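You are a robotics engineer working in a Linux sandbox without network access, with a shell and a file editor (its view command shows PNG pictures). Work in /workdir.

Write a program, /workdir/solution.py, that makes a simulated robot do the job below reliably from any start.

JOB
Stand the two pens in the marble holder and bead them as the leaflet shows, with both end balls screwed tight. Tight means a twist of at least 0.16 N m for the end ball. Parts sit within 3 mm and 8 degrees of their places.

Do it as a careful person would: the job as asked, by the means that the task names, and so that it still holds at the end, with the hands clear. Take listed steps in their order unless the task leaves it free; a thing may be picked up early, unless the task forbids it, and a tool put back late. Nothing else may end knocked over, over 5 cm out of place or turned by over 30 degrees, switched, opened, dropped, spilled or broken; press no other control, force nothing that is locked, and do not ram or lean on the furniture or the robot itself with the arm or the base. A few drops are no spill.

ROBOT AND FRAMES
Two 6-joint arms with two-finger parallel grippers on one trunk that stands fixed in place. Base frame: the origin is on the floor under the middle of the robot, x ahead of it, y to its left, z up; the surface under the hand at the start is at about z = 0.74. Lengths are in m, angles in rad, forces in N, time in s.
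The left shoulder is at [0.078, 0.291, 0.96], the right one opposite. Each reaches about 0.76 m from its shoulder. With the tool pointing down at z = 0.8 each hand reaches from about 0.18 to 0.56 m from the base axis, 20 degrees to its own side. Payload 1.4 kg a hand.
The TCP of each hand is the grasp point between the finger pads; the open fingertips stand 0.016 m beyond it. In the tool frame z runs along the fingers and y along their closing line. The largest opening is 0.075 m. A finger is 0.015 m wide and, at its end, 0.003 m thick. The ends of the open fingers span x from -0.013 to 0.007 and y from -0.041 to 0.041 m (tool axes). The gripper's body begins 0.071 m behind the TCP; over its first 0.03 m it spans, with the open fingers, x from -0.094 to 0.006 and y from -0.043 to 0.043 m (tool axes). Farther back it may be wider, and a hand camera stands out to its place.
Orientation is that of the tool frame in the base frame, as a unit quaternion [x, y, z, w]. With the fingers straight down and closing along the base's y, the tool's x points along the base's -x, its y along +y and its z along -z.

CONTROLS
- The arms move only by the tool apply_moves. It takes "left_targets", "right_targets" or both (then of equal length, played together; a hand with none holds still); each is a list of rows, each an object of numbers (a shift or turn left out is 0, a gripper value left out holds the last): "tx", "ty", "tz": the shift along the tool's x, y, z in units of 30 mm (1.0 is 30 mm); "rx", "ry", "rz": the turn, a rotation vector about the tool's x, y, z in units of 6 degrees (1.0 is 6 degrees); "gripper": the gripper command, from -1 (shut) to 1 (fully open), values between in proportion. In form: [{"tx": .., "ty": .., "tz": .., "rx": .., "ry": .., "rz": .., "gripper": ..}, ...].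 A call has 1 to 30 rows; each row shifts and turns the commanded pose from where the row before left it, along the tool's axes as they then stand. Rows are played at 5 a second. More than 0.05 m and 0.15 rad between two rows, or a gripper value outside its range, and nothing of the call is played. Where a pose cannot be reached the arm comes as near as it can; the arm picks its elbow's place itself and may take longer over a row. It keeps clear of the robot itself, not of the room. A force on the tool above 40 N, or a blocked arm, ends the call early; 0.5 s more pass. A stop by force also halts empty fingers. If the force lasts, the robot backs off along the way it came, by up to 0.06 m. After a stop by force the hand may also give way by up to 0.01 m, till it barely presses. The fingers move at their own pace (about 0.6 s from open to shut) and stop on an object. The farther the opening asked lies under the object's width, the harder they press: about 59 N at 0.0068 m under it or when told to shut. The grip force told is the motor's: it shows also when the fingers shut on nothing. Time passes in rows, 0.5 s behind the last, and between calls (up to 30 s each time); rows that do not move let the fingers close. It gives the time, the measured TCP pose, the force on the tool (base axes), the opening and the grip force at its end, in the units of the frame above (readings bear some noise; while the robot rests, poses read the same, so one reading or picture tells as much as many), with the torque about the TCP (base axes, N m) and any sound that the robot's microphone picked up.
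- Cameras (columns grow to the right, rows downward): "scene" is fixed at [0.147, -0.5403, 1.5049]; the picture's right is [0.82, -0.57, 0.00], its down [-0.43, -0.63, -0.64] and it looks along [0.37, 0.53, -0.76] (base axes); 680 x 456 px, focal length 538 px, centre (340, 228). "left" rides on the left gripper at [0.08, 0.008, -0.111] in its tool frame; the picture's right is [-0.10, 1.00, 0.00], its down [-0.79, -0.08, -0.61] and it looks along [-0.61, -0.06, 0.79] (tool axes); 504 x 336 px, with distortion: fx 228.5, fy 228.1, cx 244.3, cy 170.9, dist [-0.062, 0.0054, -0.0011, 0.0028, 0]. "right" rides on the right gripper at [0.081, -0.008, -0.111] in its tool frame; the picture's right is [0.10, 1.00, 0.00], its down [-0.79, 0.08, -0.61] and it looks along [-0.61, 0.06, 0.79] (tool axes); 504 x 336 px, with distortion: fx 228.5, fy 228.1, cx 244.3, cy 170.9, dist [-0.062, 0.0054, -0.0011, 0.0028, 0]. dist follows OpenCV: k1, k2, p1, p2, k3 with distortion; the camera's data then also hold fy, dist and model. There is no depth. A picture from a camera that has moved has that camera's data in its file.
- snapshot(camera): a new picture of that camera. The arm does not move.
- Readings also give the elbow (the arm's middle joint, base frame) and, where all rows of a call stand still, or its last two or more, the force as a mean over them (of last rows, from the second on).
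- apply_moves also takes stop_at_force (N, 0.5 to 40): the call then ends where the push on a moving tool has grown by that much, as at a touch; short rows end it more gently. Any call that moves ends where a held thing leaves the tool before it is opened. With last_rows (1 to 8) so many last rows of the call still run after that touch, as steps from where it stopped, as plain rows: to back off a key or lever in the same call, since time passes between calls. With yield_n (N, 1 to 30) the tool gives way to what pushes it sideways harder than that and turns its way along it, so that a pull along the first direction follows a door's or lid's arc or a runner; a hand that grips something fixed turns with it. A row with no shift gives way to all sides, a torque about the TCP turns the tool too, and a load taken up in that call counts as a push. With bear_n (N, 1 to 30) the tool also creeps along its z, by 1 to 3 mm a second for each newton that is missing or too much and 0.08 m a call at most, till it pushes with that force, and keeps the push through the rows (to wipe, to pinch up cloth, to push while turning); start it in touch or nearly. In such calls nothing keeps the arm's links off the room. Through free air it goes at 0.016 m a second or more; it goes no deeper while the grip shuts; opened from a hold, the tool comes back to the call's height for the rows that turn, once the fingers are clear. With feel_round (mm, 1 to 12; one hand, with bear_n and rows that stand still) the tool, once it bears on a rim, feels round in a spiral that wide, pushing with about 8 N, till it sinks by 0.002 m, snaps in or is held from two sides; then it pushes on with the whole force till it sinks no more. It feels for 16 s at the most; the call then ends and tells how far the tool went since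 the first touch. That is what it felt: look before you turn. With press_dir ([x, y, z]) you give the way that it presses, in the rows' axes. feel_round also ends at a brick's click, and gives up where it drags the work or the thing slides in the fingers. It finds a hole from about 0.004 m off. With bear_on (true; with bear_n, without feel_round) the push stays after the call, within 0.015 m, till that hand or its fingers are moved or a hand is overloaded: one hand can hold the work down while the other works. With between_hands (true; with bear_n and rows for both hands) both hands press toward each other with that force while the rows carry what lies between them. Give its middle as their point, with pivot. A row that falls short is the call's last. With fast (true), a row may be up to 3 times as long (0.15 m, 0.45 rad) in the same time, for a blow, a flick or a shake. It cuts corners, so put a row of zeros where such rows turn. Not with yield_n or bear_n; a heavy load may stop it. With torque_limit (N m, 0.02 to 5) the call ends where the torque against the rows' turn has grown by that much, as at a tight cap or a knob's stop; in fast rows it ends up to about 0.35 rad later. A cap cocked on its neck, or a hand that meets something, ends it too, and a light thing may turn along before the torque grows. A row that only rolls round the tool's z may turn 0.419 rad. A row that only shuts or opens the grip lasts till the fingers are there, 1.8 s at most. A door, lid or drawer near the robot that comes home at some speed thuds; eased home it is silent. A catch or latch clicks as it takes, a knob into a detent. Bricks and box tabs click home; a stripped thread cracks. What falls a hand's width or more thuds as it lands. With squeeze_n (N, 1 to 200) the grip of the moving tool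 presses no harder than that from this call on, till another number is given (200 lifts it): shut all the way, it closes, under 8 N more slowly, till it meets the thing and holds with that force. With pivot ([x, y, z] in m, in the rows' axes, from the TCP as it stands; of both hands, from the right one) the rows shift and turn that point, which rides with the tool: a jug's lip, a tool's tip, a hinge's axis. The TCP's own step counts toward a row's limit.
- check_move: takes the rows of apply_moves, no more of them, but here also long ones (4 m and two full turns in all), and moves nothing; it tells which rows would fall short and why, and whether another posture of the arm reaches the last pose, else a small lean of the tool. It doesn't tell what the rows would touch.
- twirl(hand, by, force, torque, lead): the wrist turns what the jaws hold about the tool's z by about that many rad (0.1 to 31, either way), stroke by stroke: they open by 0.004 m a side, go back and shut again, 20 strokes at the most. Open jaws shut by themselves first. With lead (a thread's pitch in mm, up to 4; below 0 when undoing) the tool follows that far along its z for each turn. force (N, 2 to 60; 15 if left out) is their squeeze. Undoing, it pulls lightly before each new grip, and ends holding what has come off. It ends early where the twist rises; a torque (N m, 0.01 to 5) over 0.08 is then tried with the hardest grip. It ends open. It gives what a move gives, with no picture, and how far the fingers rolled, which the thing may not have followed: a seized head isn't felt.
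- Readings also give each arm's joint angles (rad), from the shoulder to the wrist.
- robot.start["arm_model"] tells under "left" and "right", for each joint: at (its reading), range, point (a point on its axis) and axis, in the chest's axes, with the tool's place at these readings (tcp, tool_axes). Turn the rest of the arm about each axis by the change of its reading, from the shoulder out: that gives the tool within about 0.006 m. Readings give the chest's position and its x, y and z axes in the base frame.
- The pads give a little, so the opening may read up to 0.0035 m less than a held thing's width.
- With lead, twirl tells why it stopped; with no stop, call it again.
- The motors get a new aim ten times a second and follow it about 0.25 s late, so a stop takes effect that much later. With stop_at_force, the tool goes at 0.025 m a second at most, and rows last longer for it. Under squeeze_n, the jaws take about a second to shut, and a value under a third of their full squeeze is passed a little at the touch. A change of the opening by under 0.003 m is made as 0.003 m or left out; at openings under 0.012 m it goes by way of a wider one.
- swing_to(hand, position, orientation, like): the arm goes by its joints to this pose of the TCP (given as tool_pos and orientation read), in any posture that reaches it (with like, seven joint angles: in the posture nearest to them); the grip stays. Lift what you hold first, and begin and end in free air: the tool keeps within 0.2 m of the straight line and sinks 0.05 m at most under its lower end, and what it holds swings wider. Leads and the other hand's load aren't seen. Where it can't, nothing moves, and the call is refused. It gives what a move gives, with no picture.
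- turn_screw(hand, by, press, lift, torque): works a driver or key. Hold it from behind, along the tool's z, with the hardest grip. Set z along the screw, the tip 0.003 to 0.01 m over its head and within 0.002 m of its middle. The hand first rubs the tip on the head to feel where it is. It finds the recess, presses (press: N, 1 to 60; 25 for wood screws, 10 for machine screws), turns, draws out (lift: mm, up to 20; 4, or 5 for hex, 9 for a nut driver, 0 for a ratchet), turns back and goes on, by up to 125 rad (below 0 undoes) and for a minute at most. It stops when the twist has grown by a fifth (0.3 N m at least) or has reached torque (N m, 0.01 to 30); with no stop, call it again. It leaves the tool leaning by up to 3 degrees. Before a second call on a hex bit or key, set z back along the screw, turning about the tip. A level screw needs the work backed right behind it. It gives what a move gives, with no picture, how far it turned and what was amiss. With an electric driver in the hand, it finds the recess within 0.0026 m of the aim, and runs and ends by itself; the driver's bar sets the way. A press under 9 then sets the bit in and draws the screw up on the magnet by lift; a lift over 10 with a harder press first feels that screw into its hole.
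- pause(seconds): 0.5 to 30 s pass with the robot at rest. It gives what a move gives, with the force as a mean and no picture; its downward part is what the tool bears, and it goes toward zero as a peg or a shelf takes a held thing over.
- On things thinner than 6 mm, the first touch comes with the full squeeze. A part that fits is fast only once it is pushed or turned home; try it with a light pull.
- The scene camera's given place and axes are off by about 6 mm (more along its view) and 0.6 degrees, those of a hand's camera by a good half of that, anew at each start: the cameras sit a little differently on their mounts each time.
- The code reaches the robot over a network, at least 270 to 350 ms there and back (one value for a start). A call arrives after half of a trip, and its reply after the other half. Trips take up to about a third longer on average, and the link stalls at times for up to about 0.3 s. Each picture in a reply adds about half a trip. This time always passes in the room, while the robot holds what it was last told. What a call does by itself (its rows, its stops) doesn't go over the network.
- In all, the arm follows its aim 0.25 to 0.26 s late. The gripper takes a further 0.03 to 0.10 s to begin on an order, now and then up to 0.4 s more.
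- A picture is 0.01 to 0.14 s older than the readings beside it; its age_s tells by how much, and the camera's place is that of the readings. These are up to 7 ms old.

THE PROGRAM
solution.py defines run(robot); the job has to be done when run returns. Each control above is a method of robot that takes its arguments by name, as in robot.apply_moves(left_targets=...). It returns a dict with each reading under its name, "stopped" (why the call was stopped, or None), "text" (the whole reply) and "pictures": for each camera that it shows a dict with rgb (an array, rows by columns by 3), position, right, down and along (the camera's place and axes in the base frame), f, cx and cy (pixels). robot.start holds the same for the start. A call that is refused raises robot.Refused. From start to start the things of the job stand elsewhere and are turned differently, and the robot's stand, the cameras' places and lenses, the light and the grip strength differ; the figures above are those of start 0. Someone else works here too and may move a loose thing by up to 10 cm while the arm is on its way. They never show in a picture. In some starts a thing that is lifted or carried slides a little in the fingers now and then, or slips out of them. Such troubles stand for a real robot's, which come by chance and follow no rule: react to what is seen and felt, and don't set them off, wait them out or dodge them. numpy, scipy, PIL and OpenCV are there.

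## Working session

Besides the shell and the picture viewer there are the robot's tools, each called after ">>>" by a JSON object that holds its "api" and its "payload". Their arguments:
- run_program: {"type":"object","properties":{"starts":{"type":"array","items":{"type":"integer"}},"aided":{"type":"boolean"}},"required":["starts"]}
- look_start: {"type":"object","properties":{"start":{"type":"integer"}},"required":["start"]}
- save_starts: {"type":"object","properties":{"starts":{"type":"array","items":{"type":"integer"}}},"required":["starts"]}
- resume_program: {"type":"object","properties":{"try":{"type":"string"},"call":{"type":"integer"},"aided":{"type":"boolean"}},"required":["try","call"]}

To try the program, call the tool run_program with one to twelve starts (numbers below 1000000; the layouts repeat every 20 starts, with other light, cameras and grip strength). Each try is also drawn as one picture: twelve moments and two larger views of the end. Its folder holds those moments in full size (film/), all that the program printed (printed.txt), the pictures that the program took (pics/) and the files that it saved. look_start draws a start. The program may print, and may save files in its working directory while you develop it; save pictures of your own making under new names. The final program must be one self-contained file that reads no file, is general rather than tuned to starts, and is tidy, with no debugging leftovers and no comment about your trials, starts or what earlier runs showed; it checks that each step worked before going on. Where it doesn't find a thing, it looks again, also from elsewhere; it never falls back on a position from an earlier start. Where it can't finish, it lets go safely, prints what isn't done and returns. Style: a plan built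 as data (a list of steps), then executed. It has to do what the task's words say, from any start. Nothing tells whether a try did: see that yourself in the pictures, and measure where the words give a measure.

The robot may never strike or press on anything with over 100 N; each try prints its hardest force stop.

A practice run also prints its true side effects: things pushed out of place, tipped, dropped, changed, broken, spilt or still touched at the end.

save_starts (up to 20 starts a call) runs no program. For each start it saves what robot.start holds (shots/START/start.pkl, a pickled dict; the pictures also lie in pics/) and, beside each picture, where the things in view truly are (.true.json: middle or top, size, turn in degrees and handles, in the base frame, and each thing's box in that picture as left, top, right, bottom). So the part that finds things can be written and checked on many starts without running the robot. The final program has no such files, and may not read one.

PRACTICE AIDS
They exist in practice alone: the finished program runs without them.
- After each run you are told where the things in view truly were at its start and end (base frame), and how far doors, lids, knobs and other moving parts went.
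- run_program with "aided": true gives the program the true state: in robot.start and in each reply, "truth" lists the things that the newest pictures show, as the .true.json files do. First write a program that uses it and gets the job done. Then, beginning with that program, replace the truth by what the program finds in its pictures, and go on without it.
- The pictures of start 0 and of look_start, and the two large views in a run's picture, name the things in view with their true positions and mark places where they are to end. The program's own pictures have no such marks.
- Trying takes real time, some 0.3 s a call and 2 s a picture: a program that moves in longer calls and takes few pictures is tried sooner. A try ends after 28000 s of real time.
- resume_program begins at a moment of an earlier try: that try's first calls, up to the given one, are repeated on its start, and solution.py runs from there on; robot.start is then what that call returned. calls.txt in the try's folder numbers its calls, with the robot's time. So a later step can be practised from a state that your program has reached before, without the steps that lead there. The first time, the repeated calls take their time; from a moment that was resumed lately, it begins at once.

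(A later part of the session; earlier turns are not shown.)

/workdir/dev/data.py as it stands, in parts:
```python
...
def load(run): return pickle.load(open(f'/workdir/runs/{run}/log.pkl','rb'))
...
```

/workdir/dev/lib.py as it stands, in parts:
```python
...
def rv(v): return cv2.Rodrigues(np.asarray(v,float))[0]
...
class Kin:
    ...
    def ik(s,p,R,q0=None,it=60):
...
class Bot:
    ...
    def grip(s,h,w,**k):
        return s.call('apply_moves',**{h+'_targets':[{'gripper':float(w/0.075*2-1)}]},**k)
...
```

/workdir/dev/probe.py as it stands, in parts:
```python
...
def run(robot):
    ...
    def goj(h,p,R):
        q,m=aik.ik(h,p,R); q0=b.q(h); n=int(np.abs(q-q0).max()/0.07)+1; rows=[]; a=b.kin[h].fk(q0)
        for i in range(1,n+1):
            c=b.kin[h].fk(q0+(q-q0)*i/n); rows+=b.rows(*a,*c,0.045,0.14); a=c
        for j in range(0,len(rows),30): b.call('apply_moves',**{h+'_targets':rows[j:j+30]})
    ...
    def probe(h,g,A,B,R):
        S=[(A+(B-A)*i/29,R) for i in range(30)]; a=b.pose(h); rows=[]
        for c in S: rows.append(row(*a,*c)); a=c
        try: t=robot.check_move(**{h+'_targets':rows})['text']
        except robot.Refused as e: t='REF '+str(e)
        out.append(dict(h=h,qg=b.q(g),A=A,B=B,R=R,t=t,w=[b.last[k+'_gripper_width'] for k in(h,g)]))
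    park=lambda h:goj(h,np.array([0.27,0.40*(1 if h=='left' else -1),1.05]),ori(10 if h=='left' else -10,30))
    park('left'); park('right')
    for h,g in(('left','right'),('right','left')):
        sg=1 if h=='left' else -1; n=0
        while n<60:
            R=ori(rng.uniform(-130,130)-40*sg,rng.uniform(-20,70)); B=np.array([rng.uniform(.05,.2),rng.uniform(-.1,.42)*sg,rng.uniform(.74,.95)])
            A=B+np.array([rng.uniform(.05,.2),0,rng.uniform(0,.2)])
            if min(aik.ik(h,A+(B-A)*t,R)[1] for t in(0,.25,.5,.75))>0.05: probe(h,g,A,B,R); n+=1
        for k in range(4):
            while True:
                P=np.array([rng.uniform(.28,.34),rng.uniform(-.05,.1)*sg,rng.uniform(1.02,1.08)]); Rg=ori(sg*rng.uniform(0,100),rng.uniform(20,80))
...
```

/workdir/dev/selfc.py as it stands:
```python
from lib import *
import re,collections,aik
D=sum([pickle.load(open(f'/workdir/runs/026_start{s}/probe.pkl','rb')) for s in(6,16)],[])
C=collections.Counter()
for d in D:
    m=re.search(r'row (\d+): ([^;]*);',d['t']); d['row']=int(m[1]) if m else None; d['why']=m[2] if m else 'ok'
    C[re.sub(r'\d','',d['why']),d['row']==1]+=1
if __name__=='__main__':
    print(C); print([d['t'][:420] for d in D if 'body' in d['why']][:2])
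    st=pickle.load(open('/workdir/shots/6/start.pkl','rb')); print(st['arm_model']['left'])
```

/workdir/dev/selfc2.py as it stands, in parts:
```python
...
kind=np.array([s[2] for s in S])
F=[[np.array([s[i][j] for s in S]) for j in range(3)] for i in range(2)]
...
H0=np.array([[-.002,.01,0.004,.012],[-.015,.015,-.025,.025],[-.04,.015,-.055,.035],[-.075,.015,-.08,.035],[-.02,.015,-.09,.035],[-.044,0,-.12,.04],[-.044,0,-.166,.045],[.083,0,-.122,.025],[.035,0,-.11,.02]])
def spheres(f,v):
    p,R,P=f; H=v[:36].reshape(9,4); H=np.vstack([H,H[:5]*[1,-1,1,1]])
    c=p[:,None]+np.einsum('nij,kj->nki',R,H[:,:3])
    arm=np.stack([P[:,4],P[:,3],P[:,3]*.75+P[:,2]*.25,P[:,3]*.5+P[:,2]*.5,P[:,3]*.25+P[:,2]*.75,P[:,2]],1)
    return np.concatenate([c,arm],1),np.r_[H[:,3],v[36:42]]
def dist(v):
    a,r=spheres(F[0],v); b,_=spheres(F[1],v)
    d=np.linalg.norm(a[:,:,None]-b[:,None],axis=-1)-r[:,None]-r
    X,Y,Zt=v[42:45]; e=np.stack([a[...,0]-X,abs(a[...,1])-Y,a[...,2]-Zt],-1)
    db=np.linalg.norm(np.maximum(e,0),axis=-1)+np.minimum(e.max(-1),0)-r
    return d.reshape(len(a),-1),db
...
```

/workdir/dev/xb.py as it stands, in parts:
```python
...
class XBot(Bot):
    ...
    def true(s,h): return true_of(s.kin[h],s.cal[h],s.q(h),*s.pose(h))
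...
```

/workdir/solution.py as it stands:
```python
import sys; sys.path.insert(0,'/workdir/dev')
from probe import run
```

View /workdir/tmp/m.png

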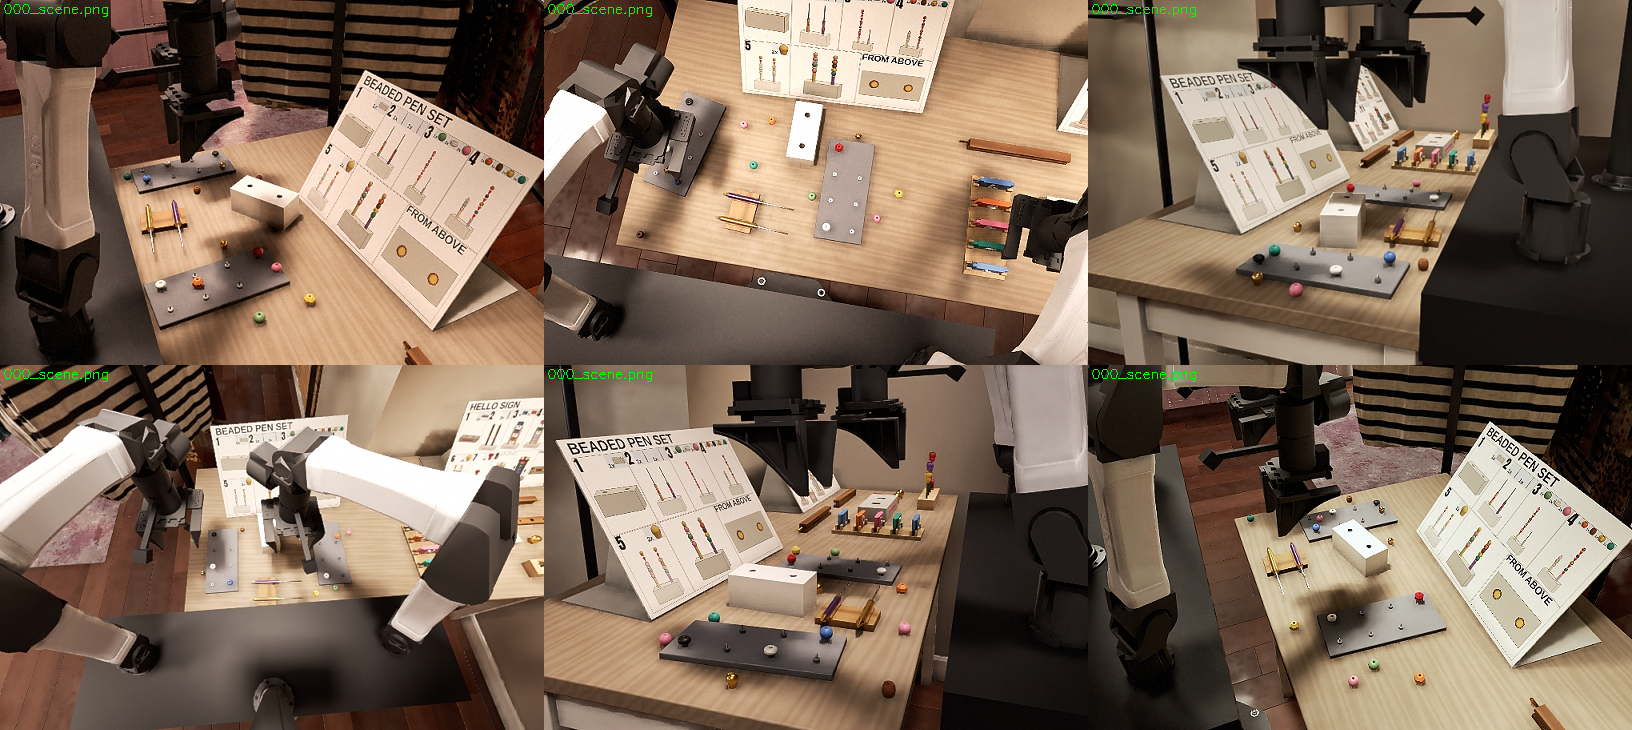

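```bash
cd /workdir/dev; python3 - <<'E'
s=open('selfc2.py').read()
s=s[:s.index('def dist(v)')]+'''
v0=np.r_[H0.ravel(),[.045]*6]
def sub(m): return [[x[m] for x in f] for f in F]
def darm(v,G):
    a,r=spheres(G[0],v); b,_=spheres(G[1],v)
    return (np.sqrt(np.maximum((a*a).sum(-1)[:,:,None]+(b*b).sum(-1)[:,None]-2*a@b.transpose(0,2,1),0))-r[:,None]-r).reshape(len(a),-1)
m=(kind==1)|((kind==0)&(darm(v0,F).min(1)<.05)); G=sub(m); k=kind[m]
def res(v):
    d=darm(v,G).min(1); return np.r_[np.where(k==1,d,np.minimum(d,0)),(v-v0)*.7]*1e3
v=least_squares(res,v0,loss='linear',max_nfev=25).x
print(v[:36].reshape(9,4),v[36:]); d=darm(v,F)
print('arm',np.percentile(d.min(1)[kind==1],[0,2,10,50,90,98,100])*1e3,np.bincount(np.r_[d.argmin(1)[kind==1]//20,d.argmin(1)[kind==1]%20]))
a,r=spheres(F[0],v); P=F[0][2]
def dbody(u):
    X,Zt,rp,ru=u; e=np.stack([a[...,0]-X,a[...,2]-Zt],-1)
    db=np.linalg.norm(np.maximum(e,0),axis=-1)+np.minimum(e.max(-1),0)-r
    dp=np.hypot(np.hypot(a[...,0]-.06,abs(a[...,1])-.3),np.maximum(a[...,2]-.96,0))-r-rp
    w=a[:,:14]-P[:,1,None]; e=(P[:,2]-P[:,1])[:,None]; t=np.clip((w*e).sum(-1)/(e*e).sum(-1),0,1)
    du=np.linalg.norm(w-t[...,None]*e,axis=-1)-r[:14]-ru
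    return np.stack([db.min(1),dp.min(1),du.min(1)],1),db
def res(u):
    d=dbody(u)[0].min(1); return np.where(kind==2,d,np.minimum(d,0))*1e3
u=least_squares(res,[.15,.87,.05,.045],loss='soft_l1',f_scale=3).x; d,db=dbody(u)
print(u,np.percentile(d.min(1)[kind==2],[0,2,10,50,90,98,100])*1e3,np.bincount(d.argmin(1)[kind==2]))
for j in range(20):
    m=(kind==2)&(db.argmin(1)==j)&(d.argmin(1)==0)
    if m.any(): print(j,m.sum(),np.percentile(db.min(1)[m],[0,50,100])*1e3)
'''
open('selfc2.py','w').write(s)
E
time python3 selfc2.py
```

```text
[[ 0.0013  0.0102  0.0098  0.0016]
 [-0.0056  0.0309 -0.016   0.0058]
 [-0.0377  0.0472 -0.0523  0.0046]
 [-0.0753  0.0313 -0.0588  0.0068]
 [-0.0148  0.0349 -0.0752  0.0056]
 [-0.0287  0.0054 -0.1397  0.0268]
 [-0.044   0.0001 -0.16    0.0417]
 [ 0.0775 -0.0086 -0.1187  0.0091]
 [ 0.0425 -0.0078 -0.1099  0.0103]] [0.0463 0.045  0.0505 0.0412 0.045  0.045 ]
arm [-11.9169 -10.3903  -6.4826  -0.0161   8.2491  12.949   22.87  ] [  7  18  22 101  22  29  74   6   6   7  25  35 125  15 321   0   4   1]
[0.172  0.8653 0.0645 0.056 ] [-23.4742 -17.7537 -11.5918   0.5884  13.8845  26.3502 141.9423] [119   4  43]
0 15 [-6.2315 -1.3453  6.6762]
1 25 [-18.6583  -4.7115  13.7408]
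2 6 [-17.993  -11.7336   7.1685]
7 10 [-12.5336   0.9717 141.9423]
8 1 [-14.7686 -14.7686 -14.7686]
9 27 [-23.4742   0.2796  67.2394]
10 28 [-17.7709   4.8356  17.2244]
11 6 [-0.3774  4.9498 11.56  ]
13 1 [4.8272 4.8272 4.8272]
real	0m15.560s
user	0m17.105s
sys	0m0.213s
```

```bash
cd /workdir; python3 - <<'E'
s=open('dev/probe.py').read()
s=s[:s.index("    for h,g in(('left'")]+'''
    h,g='right','left'; b.grip(h,0.028); goj(h,np.array([.3,-.1,.9]),ori(40,0))
    for z in(.756,.79,.83,.87):
      for y in (-.05,):
        for yaw,pitch,roll in [(a,p,0) for a in(0,30,60,90,120,150) for p in(-30,-15,0,15,30)]+[(90,0,15),(90,0,30),(90,0,-15),(90,0,-30)]:
            R=ori(yaw,pitch,roll); A=np.array([.27,y,z]); B=np.array([.125,y,z])
            if z>.76 and yaw not in(0,90,150): continue
            probe(h,g,A,B,R)
    for yaw,pitch in((0,0),(0,-15),(90,0),(0,30),(150,0)):
        for x in(.1,.15): probe(h,g,np.array([x,-.05,.97]),np.array([x,-.05,.825]),ori(yaw,pitch))
    pickle.dump(out,open('probe.pkl','wb'))
    import re
    for d in out:
        m=re.search(r'row (\\d+): ([^;]*);',d['t']); d['s']=(np.round(d['A']+(d['B']-d['A'])*(int(m[1])-1.5)/29,3),m[2][-9:]) if m else None
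    pickle.dump(out,open('probe.pkl','wb'))
'''
open('dev/probe2.py','w').write(s)
E
echo "import sys; sys.path.insert(0,'/workdir/dev')
from probe2 import run" > solution.py
```

```text
(no output)
```

>>> {"api": "run_program", "payload": {"starts": [6], "aided": true}}

```text
start 6: the program ran to its end; ended at 44 s after 105 calls; force stops 0; side effects: none; picture: runs/027_start6/film.png
truly, at the start (base frame, m): marble pen holder middle [0.576, -0.003, 0.768], turned -84.0 degrees; beadable pen middle [0.37, 0.016, 0.758], turned -170.0 degrees; round bead middle [0.483, 0.054, 0.748], turned 75.0 degrees; disc bead middle [0.555, 0.242, 0.759], turned -98.0 degrees; melon bead middle [0.496, -0.006, 0.748], turned 43.0 degrees; disc bead middle [0.361, -0.146, 0.759], turned -80.0 degrees; round bead middle [0.59, 0.272, 0.748], turned -161.0 degrees; beadable pen middle [0.423, 0.024, 0.758], turned 10.0 degrees; round bead middle [0.578, 0.188, 0.758], turned -24.0 degrees; hexagon bead middle [0.376, -0.286, 0.748], turned 65.0 degrees; barrel bead middle [0.412, 0.296, 0.748], turned -167.0 degrees; hexagon bead middle [0.509, -0.084, 0.748], turned -18.0 degrees; end ball middle [0.347, 0.249, 0.749], turned 57.0 degrees; end ball middle [0.439, -0.139, 0.759], turned -160.0 degrees; letter tile middle [0.382, -0.49, 0.769], turned -90.0 degrees; letter tile middle [0.428, -0.49, 0.769], turned -90.0 degrees
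truly, at the end (base frame, m): marble pen holder middle [0.576, -0.003, 0.768], turned -84.0 degrees; beadable pen middle [0.37, 0.016, 0.758], turned -170.0 degrees; round bead middle [0.483, 0.054, 0.748], turned 75.0 degrees; disc bead middle [0.555, 0.242, 0.759], turned -98.0 degrees; melon bead middle [0.496, -0.006, 0.748], turned 43.0 degrees; disc bead middle [0.361, -0.146, 0.759], turned -80.0 degrees; round bead middle [0.59, 0.272, 0.748], turned -161.0 degrees; beadable pen middle [0.423, 0.024, 0.758], turned 10.0 degrees; round bead middle [0.578, 0.188, 0.758], turned -24.0 degrees; hexagon bead middle [0.376, -0.286, 0.748], turned 65.0 degrees; barrel bead middle [0.412, 0.296, 0.748], turned -167.0 degrees; hexagon bead middle [0.509, -0.084, 0.748], turned -18.0 degrees; end ball middle [0.347, 0.249, 0.749], turned 57.0 degrees; end ball middle [0.439, -0.139, 0.759], turned -160.0 degrees; bead board middle [0.455, -0.159, 0.751], turned -80.0 degrees; pen rest middle [0.392, 0.049, 0.747], turned -81.0 degrees
```

```bash
cd /workdir/dev; python3 - <<'E'
from lib import *
import json,glob
D=pickle.load(open('/workdir/runs/027_start6/probe.pkl','rb'))
o=[]
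for d in D:
    R=d['R']; yaw=np.degrees(np.arctan2(-R[0,1],R[1,1])); pit=np.degrees(np.arcsin(-R[2,0]))
    o.append('%4.0f %3.0f r%3.0f %s'%(yaw,pit,np.degrees(np.arcsin(R[2,1])),d['s'] and '%.3f %.3f %s'%(d['s'][0][0],d['s'][0][2],'B' if 'body' in d['s'][1] else 'J')))
for i in range(0,len(o),5): print(' | '.join(o[i:i+5]))
for s in range(20):
    T={(t['name'],tuple(t['centre'])) for f in glob.glob(f'/workdir/shots/{s}/pics/*.true.json') for t in json.load(open(f))['things']}
    print(*[(s,n[:5],c[:2]) for n,c in T if c[0]<.215 and ('bead' in n or 'ball' in n)],end='')
E
```

```text
  -0 -30 r  0 0.142 0.756 B |   -0 -15 r  0 0.152 0.756 B |   -0  -0 r  0 0.248 0.756 B |   -0  15 r  0 0.272 0.756 B |   -0  30 r  0 0.272 0.756 B
  30 -30 r  0 0.162 0.756 B |   30 -15 r  0 0.172 0.756 B |   30  -0 r  0 0.238 0.756 B |   30  15 r  0 0.272 0.756 B |   30  30 r  0 0.272 0.756 B
  60 -30 r  0 0.182 0.756 B |   60 -15 r  0 0.188 0.756 B |   60  -0 r  0 0.198 0.756 B |   60  15 r  0 0.228 0.756 B |   60  30 r  0 0.238 0.756 B
  90 -30 r  0 0.202 0.756 B |   90 -15 r  0 0.202 0.756 B |   90  -0 r  0 0.202 0.756 B |   90  15 r  0 0.202 0.756 B |   90  30 r  0 0.202 0.756 B
 120 -30 r  0 0.248 0.756 B |  120 -15 r  0 0.248 0.756 B |  120  -0 r  0 0.243 0.756 B |  120  15 r  0 0.232 0.756 B |  120  30 r  0 0.218 0.756 B
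 150 -30 r  0 0.272 0.756 B |  150 -15 r  0 0.272 0.756 B |  150  -0 r  0 0.262 0.756 B |  150  15 r  0 0.243 0.756 B |  150  30 r  0 0.228 0.756 B
  90  -0 r 15 0.182 0.756 B |   90  -0 r 30 0.172 0.756 B |   90  -0 r-15 0.222 0.756 B |   90  -0 r-30 0.252 0.756 B |   -0 -30 r  0 0.162 0.790 B
  -0 -15 r  0 0.162 0.790 B |   -0  -0 r  0 0.168 0.790 B |   -0  15 r  0 0.182 0.790 B |   -0  30 r  0 0.272 0.790 B |   90 -30 r  0 0.202 0.790 B
  90 -15 r  0 0.202 0.790 B |   90  -0 r  0 0.202 0.790 B |   90  15 r  0 0.202 0.790 B |   90  30 r  0 0.202 0.790 B |  150 -30 r  0 0.272 0.790 B
 150 -15 r  0 0.272 0.790 B |  150  -0 r  0 0.262 0.790 B |  150  15 r  0 0.238 0.790 B |  150  30 r  0 0.208 0.790 B |   90  -0 r 15 0.182 0.790 B
  90  -0 r 30 0.178 0.790 B |   90  -0 r-15 0.222 0.790 B |   90  -0 r-30 0.243 0.790 B |   -0 -30 r  0 0.172 0.830 B |   -0 -15 r  0 0.168 0.830 B
  -0  -0 r  0 0.168 0.830 B |   -0  15 r  0 0.172 0.830 B |   -0  30 r  0 0.188 0.830 B |   90 -30 r  0 0.202 0.830 B |   90 -15 r  0 0.198 0.830 B
  90  -0 r  0 0.188 0.830 B |   90  15 r  0 0.192 0.830 B |   90  30 r  0 0.192 0.830 B |  150 -30 r  0 0.272 0.830 B |  150 -15 r  0 0.268 0.830 B
 150  -0 r  0 0.213 0.830 B |  150  15 r  0 0.198 0.830 B |  150  30 r  0 0.192 0.830 B |   90  -0 r 15 0.178 0.830 B |   90  -0 r 30 0.182 0.830 B
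  90  -0 r-15 0.202 0.830 B |   90  -0 r-30 0.222 0.830 B |   -0 -30 r  0 0.172 0.870 B |   -0 -15 r  0 0.172 0.870 B |   -0  -0 r  0 0.168 0.870 B
  -0  15 r  0 0.162 0.870 B |   -0  30 r  0 0.162 0.870 B |   90 -30 r  0 0.178 0.870 B |   90 -15 r  0 0.178 0.870 B |   90  -0 r  0 0.178 0.870 B
  90  15 r  0 0.178 0.870 B |   90  30 r  0 0.178 0.870 B |  150 -30 r  0 0.188 0.870 B |  150 -15 r  0 0.178 0.870 B |  150  -0 r  0 0.178 0.870 B
 150  15 r  0 0.178 0.870 B |  150  30 r  0 0.182 0.870 B |   90  -0 r 15 0.182 0.870 B |   90  -0 r 30 0.158 0.870 B |   90  -0 r-15 0.178 0.870 B
  90  -0 r-30 0.178 0.870 B |   -0  -0 r  0 0.100 0.878 B |   -0  -0 r  0 0.150 0.878 B |   -0 -15 r  0 0.100 0.878 B |   -0 -15 r  0 0.150 0.878 B
  90  -0 r  0 0.100 0.878 B |   90  -0 r  0 0.150 0.872 B |   -0  30 r  0 0.100 0.878 B |   -0  30 r  0 0.150 0.878 B |  150  -0 r  0 0.100 0.878 B
 150  -0 r  0 0.150 0.878 B
(2, 'round', (0.203, 0.238)) (2, 'beada', (0.213, 0.014)) (2, 'disc ', (0.198, -0.154))(9, 'hexag', (0.195, -0.047)) (9, 'melon', (0.194, -0.133))(10, 'hexag', (0.214, -0.153)) (10, 'round', (0.176, 0.082)) (10, 'beada', (0.204, -0.029))(12, 'hexag', (0.176, -0.198))(15, 'round', (0.202, 0.044)) (15, 'melon', (0.203, -0.068))
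```

```bash
cd /workdir/dev; python3 - <<'E'
from lib import *
import aik
for s in range(0,20,3):
    st=pickle.load(open(f'/workdir/shots/{s}/start.pkl','rb')); o=[]
    for h in('left','right'):
        q=np.array(st[h+'_joint angles'])[J]; R=Rot.from_quat(st[h+'_orientation']).as_matrix(); o.append(np.abs(aik.ik(h,st[h+'_tool_pos'],R)[0]-q).max())
    print(s,np.round(o,4),st['chest position'],st['left_tool_pos'],st['right_tool_pos'])
L=pickle.load(open('/workdir/runs/025_start14/log.pkl','rb'))
L=pickle.load(open('/workdir/runs/009_start15/log.pkl','rb'))
h='left'; r=L[0][2]; p=np.array(r[h+'_tool_pos']); R=Rot.from_quat(r[h+'_orientation']).as_matrix(); qp=aik.ik(h,p,R)[0]
for n,k,r in L[1:]:
    if h+'_targets' not in k: continue
    for w in k[h+'_targets']:
        q1=aik.ik(h,p,R)[0]
        p=p+R@np.array([w.get(a,0) for a in('tx','ty','tz')])*.03; R=R@rv(np.radians(6)*np.array([w.get(a,0) for a in('rx','ry','rz')]))
    qc=aik.ik(h,p,R)[0]; pm=np.array(r[h+'_tool_pos']); qm=aik.ik(h,pm,Rot.from_quat(r[h+'_orientation']).as_matrix())[0]
    print(len(k[h+'_targets']),'last',((qc-q1)*1e3).round(0),'err',((qm-qc)*1e3).round(1),((pm-p)*1e3).round(1),r['stopped'] or '')
E
```

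```text
0 [0.0011 0.0016] [0.0, -0.0, 0.9601] [0.2857, 0.1718, 1.0187] [0.2674, -0.0558, 0.9791]
3 [0.0019 0.0012] [0.0, 0.0001, 0.9601] [0.3015, 0.1429, 0.979] [0.3132, -0.1149, 0.9792]
6 [0.002 0.002] [-0.0001, 0.0001, 0.96] [0.3274, 0.2197, 0.979] [0.2823, -0.4283, 0.9767]
9 [0.0015 0.0017] [0.0001, -0.0002, 0.9599] [0.3082, 0.2484, 0.978] [0.273, -0.0037, 0.9783]
12 [0.0019 0.0017] [-0.0001, 0.0, 0.9601] [0.2984, 0.149, 0.9794] [0.2641, -0.074, 1.0077]
15 [0.0017 0.0016] [-0.0001, -0.0001, 0.9601] [0.3255, 0.2766, 1.0128] [0.2725, -0.0189, 0.9796]
18 [0.0019 0.0007] [0.0001, -0.0, 0.96] [0.3066, 0.1324, 1.0064] [0.2618, -0.4563, 0.9754]
1 last [0. 0. 0. 0. 0. 0.] err [-1.9  0.2 -0.2  0.  -0.   0.1] [0.1 0.5 0. ] 
16 last [ 57.  46. -10. -13.  13. -35.] err [ 2.8  0.4 -4.5  4.4 -5.8  4.3] [-1.5 -1.4  0.6] 
1 last [-5.  0.  3. -3.  7. -4.] err [ 3.3  3.3 -6.6  5.8 -7.2  3.7] [-1.8 -1.6 -0. ] 
5 last [  0.  21.   3. -25.   0.   0.] err [ 0.9 -2.2 -1.3  8.4 -3.7  3.9] [-1.4  0.2  1.6] 
1 last [ 3.  5. -5. -3. -4.  0.] err [ 0.3 -5.4  1.8 12.   3.4  3.8] [-0.9  1.8  3.1] 
1 last [0. 0. 0. 0. 0. 0.] err [ 0.  -3.  -0.4 13.6  3.   3.6] [-0.9  1.9  2.7] 
5 last [ -0. -18.  -9.  26.  -1.  -0.] err [ -0.2   1.2   4.6 -13.5  -2.1   3.7] [ 0.2 -1.1 -2.6] 
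1 last [  1.  -2. -10.  29.   5.   0.] err [ -0.2   1.9   2.4 -13.3  -6.5   0.2] [ 0.  -1.8 -2.8] 
15 last [-21. -58.  37. -26. -23.  12.] err [-1.3  3.4 -8.1 12.8  0.7 -2.7] [-0.3  1.   0.8] 
1 last [ -3.  -9.  29. -37. -10.   3.] err [ 1.4 -0.1 -5.1 10.3  5.5 -5.7] [-0.3  1.2  1. ] 
25 last [ -9.  -4.  33. -61.  -4.  10.] err [-1.6 -2.5 -2.2 18.2  0.6 -4.2] [-1.   1.4 -2. ] 
1 last [ -2. -11.  -0.   2.  -3.  -4.] err [ 2.  -5.1 -0.5 17.5  7.5 -1.2] [-1.3  1.2 -1.7] 
```

```bash
cd /workdir; df -h . /tmp | cat; du -sh runs shots; ls runs/025_start14/pics; cat runs/025_start14/pics/0*_left.json | tail -1 | cut -c1-700; cat dev/sweep.py; python3 - <<'E'
import pickle
L=pickle.load(open('/workdir/runs/025_start14/log.pkl','rb'))
for n,k,r in L:
    if n=='snapshot': print({a:(b if a!='rgb' else b.shape) for a,b in r['pictures']['left'].items()},r['text'][:300]); break
print(L[0][2].keys()); print(L[-1][2]['text'])
E
```

```text
Filesystem      Size  Used Avail Use% Mounted on
/dev/vda        252G  1.8G   80G   3% /
/dev/vda        252G  1.8G   80G   3% /
369M	runs
57M	shots
000_left.json
000_left.png
000_right.json
000_right.png
000_scene.json
000_scene.png
005_left.json
005_left.png
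010_left.json
010_left.png
{"position": [0.1872, 0.2995, 1.1425], "right": [0.0981, 0.9952, 0.0036], "down": [0.7872, -0.0798, 0.6115], "along": [0.6088, -0.057, -0.7912], "f": 228.5, "cx": 244.3, "cy": 170.9, "fy": 228.1, "dist": [-0.062, 0.0054, -0.0011, 0.0028, 0], "model": "radial", "age_s": 0.126}{"position": [0.4208, 0.1703, 0.9696], "right": [0.7889, 0.6143, 0.0172], "down": [0.2915, -0.3986, 0.8696], "along": [0.541, -0.681, -0.4935], "f": 228.5, "cx": 244.3, "cy": 170.9, "fy": 228.1, "dist": [-0.062, 0.0054, -0.0011, 0.0028, 0], "model": "radial", "age_s": 0.127}{"position": [0.4184, 0.1702, 0.8502], "right": [0.7851, 0.619, 0.0219], "down": [0.2892, -0.3976, 0.8708], "along": [0.5477, -0.6773, -0.4911], "f":
import sys; sys.path.insert(0,'/workdir/dev')
from lib import *
def run(robot):
    b=Bot(robot)
    rng=np.random.default_rng(int(robot.start['left_tool_pos'][0]*1e4))
    try:
        b.snap('scene')
        for h,o,sg in [('right','left',-1),('left','right',1)]:
            b.move(o,[0.25,-sg*0.42,1.0],ori(0),fix=0)
            n=0
            while n<16:
                p=np.array([rng.uniform(0.2,0.45),sg*rng.uniform(-0.05,0.32),rng.uniform(0.86,0.98)])
                R=ori(-sg*rng.uniform(-50,90),rng.uniform(-10,30),rng.uniform(-10,10))
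                q,e=b.kin[h].ik(p,R,b.q(h))
                if e>1e-3 or np.any(q<b.kin[h].rng[:,0]+0.1) or np.any(q>b.kin[h].rng[:,1]-0.05): continue
                n+=1
                b.move(h,p,R,fix=0); b.snap(h)
    finally: b.save()
{'position': array([0.4208, 0.1703, 0.9696]), 'right': array([0.7889, 0.6143, 0.0172]), 'down': array([ 0.2915, -0.3986,  0.8696]), 'along': array([ 0.541 , -0.681 , -0.4935]), 'f': 228.5, 'cx': 244.3, 'cy': 170.9, 'fy': 228.1, 'dist': array([-0.062 ,  0.0054, -0.0011,  0.0028,  0.    ]), 'model': 'radial', 'age_s': 0.127, 'rgb': (336, 504, 3)} taken
dict_keys(['stopped', 'text', 'clock', 'left_tool_pos', 'left_orientation', 'left_wrist_force', 'left_wrist_torque', 'left_gripper_width', 'left_grasp_force', 'left_joint angles', 'left_elbow', 'right_tool_pos', 'right_orientation', 'right_wrist_force', 'right_wrist_torque', 'right_gripper_width', 'right_grasp_force', 'right_joint angles', 'right_elbow', 'chest position', 'chest axes', 'truth', 'pictures', 'arm_model'])
clock: 30.8
left_tool_pos: [0.4367, 0.0331, 0.9289]
left_orientation: [0.673, 0.711, -0.136, 0.151]
left_wrist_force: [-3.9, 2.4, -1.0]
left_wrist_torque: [-0.02, -0.07, 0.01]
left_gripper_width: 0.075
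left_grasp_force: 0.0
left_joint angles: [0.572, 0.621, 0.0, 1.208, 1.056, 1.248, -0.901]
left_elbow: [0.206, 0.2061, 1.1749]
right_tool_pos: [0.302, -0.3298, 0.9619]
right_orientation: [-0.009, 0.989, -0.014, 0.144]
right_wrist_force: [-0.1, -0.1, -1.2]
right_wrist_torque: [0.0, -0.01, -0.04]
right_gripper_width: 0.075
right_grasp_force: 0.0
right_joint angles: [-0.105, -0.213, 0.0, 2.077, 0.986, 1.566, -0.122]
right_elbow: [0.025, -0.2959, 1.218]
left joints allow a turn about the tool's z of: [1.047, -2.967]
chest position: [0.0001, 0.0001, 0.96]
chest axes: [[1.0, 0.0, 0.0], [0.0, 1.0, 0.0], [0.0, 0.0, 1.0]]
```

```bash
cd /workdir/dev; python3 - <<'E'
from lib import *
from scipy.optimize import least_squares
import glob
D=[]
for f in glob.glob('/workdir/runs/00[47]*/log.pkl')+glob.glob('/workdir/runs/018*/log.pkl'):
    for n,k,r in pickle.load(open(f,'rb')):
        if n=='snapshot' and k['camera']!='scene':
            h=k['camera']; s=r['state']; p=r['pictures'][h]
            D.append((1 if h=='right' else -1,*np.array(s[h+'_joint angles'])[J],*s[h+'_tool_pos'],*p['position'],*p['right'],*p['down'],*p['along']))
D=np.array(D); sg=D[:,:1]; ez=np.array([0,0,1.])
def fk(v):
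    q=D[:,1:7]; az=sg*q[:,:1]; er=np.hstack([np.cos(az),np.sin(az),0*az]); en=np.cross(ez,er); d=lambda a:np.sin(a)[:,None]*er+np.cos(a)[:,None]*ez
    ph=q[:,1]+q[:,2]+q[:,3]+v[8]
    W=np.array([v[9],0,0.96])+sg*[0,-v[10],0]+v[0]*er+v[1]*d(q[:,1]+v[7])+v[2]*d(q[:,1]+q[:,2]-v[3])+v[4]*d(ph)
    b=sg*(np.pi/2-q[:,4:5]); z=np.cos(b)*d(ph)+np.sin(b)*en; al=d(ph+np.pi/2); t=sg*q[:,5:6]; x=np.cos(t)*al+np.sin(t)*np.cross(z,al)
    return W+v[5]*x+v[6]*z,np.stack([x,np.cross(z,x),z],-1)
v0=np.array([.02,.264,.2523,.24,.074,.0443,.1662,0,0,.06,.3])
s=least_squares(lambda v:np.r_[(fk(v)[0]-D[:,7:10]).ravel(),(v-v0)*[.01,.01,.01,.01,.01,.01,.01,9,9,9,9]],v0); print(s.x.round(5).tolist(),np.std(s.fun),np.std(fk(v0)[0]-D[:,7:10]))
p,R=fk(s.x)
for g in(1,-1):
    m=sg[:,0]==g; t=np.einsum('nji,nj->ni',R,D[:,10:13]-D[:,7:10])[m]; C=np.einsum('nji,nkj->nik',R,D[:,13:].reshape(-1,3,3))[m]
    print(t.mean(0).round(5).tolist(),t.std(0)*1e3,C.mean(0).round(5).tolist(),C.std(0).max())
E
```

```text
[0.02, 0.26407, 0.25226, 0.24004, 0.074, 0.04403, 0.16636, -0.0, -0.0, 0.06, 0.30002] 0.000250569705985236 0.0002938964466786269
[0.07972, -0.00787, -0.1108] [0.9266 0.6506 0.7161] [[0.09773, -0.78706, -0.6091], [0.99522, 0.07715, 0.05996], [-0.00021, -0.61205, 0.79082]] 0.0015099231600487117
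[0.08031, 0.00807, -0.11165] [0.4751 0.4969 0.327 ] [[-0.09741, -0.78723, -0.60892], [0.99524, -0.07714, -0.05948], [-0.00016, -0.61182, 0.79101]] 0.001531973142004675
```

```bash
cd /workdir/dev; python3 - <<'E'
from lib import *
import glob
for s in range(0,20,2):
    st=pickle.load(open(f'/workdir/shots/{s}/start.pkl','rb'))
    o=[]
    for h in('left','right'):
        R=Rot.from_quat(st[h+'_orientation']).as_matrix(); p=st['pictures'][h]
        o.append(R.T@(p['position']-st[h+'_tool_pos'])*1e3)
    print(s,np.round(o,1).tolist())
for f in sorted(glob.glob('/workdir/runs/00[47]*/log.pkl')):
    o={'left':[],'right':[]}
    for n,k,r in pickle.load(open(f,'rb')):
        if n=='snapshot' and k['camera']!='scene':
            h=k['camera']; s=r['state']; p=r['pictures'][h]; R=Rot.from_quat(s[h+'_orientation']).as_matrix()
            o[h].append(R.T@(p['position']-s[h+'_tool_pos'])*1e3)
    print(f[14:25],*[(np.median(v,0).round(1),np.std(v,0).round(1)) for v in o.values()])
print(np.round(o['left'],1).T)
E
```

```text
0 [[80.5, 8.3, -112.1], [79.4, -7.5, -111.6]]
2 [[80.0, 7.5, -111.7], [81.1, -8.4, -111.6]]
4 [[80.2, 7.4, -111.3], [80.9, -8.5, -111.3]]
6 [[80.0, 7.4, -111.6], [80.8, -8.3, -111.4]]
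8 [[80.9, 7.4, -111.4], [81.0, -7.3, -111.0]]
10 [[79.9, 8.0, -111.8], [79.9, -8.1, -111.3]]
12 [[80.3, 7.4, -111.7], [81.2, -8.2, -111.5]]
14 [[80.0, 8.1, -111.7], [78.3, -8.0, -109.6]]
16 [[79.9, 7.5, -111.9], [81.1, -8.0, -111.4]]
18 [[80.0, 7.0, -111.5], [81.1, -8.5, -111.4]]
004_start0/ (array([  80.5,    8.4, -111.8]), array([0.4, 0.5, 0.3])) (array([  79.5,   -7.9, -111.3]), array([0.4, 0.6, 0.3]))
004_start14 (array([  80.3,    8.4, -111.7]), array([0.3, 0.4, 0.3])) (array([  78.4,   -8.4, -109.6]), array([0.4, 0.4, 0.1]))
004_start7/ (array([  79.8,    7.9, -111.3]), array([0.2, 0.3, 0.2])) (array([  80.8,   -8.2, -111.3]), array([0.4, 0.5, 0.2]))
007_start15 (array([  80.5,    7.9, -111.8]), array([0.4, 0.6, 0.1])) (array([  80.1,   -7.1, -111.3]), array([0.5, 0.3, 0.3]))
[[  80.2   80.5   81.8   81.1   80.8   80.6   80.5   81.    80.3   80.8   80.3   81.4   80.3   81.1   80.4   80.4]
 [   6.7    8.     8.7    7.1    7.8    8.8    7.     8.     7.6    7.4    8.4    8.     8.5    8.3    7.3    7.5]
 [-112.  -111.7 -112.  -111.7 -111.7 -111.6 -111.7 -111.5 -111.7 -112.  -111.9 -111.7 -111.8 -111.8 -112.  -112. ]]
```

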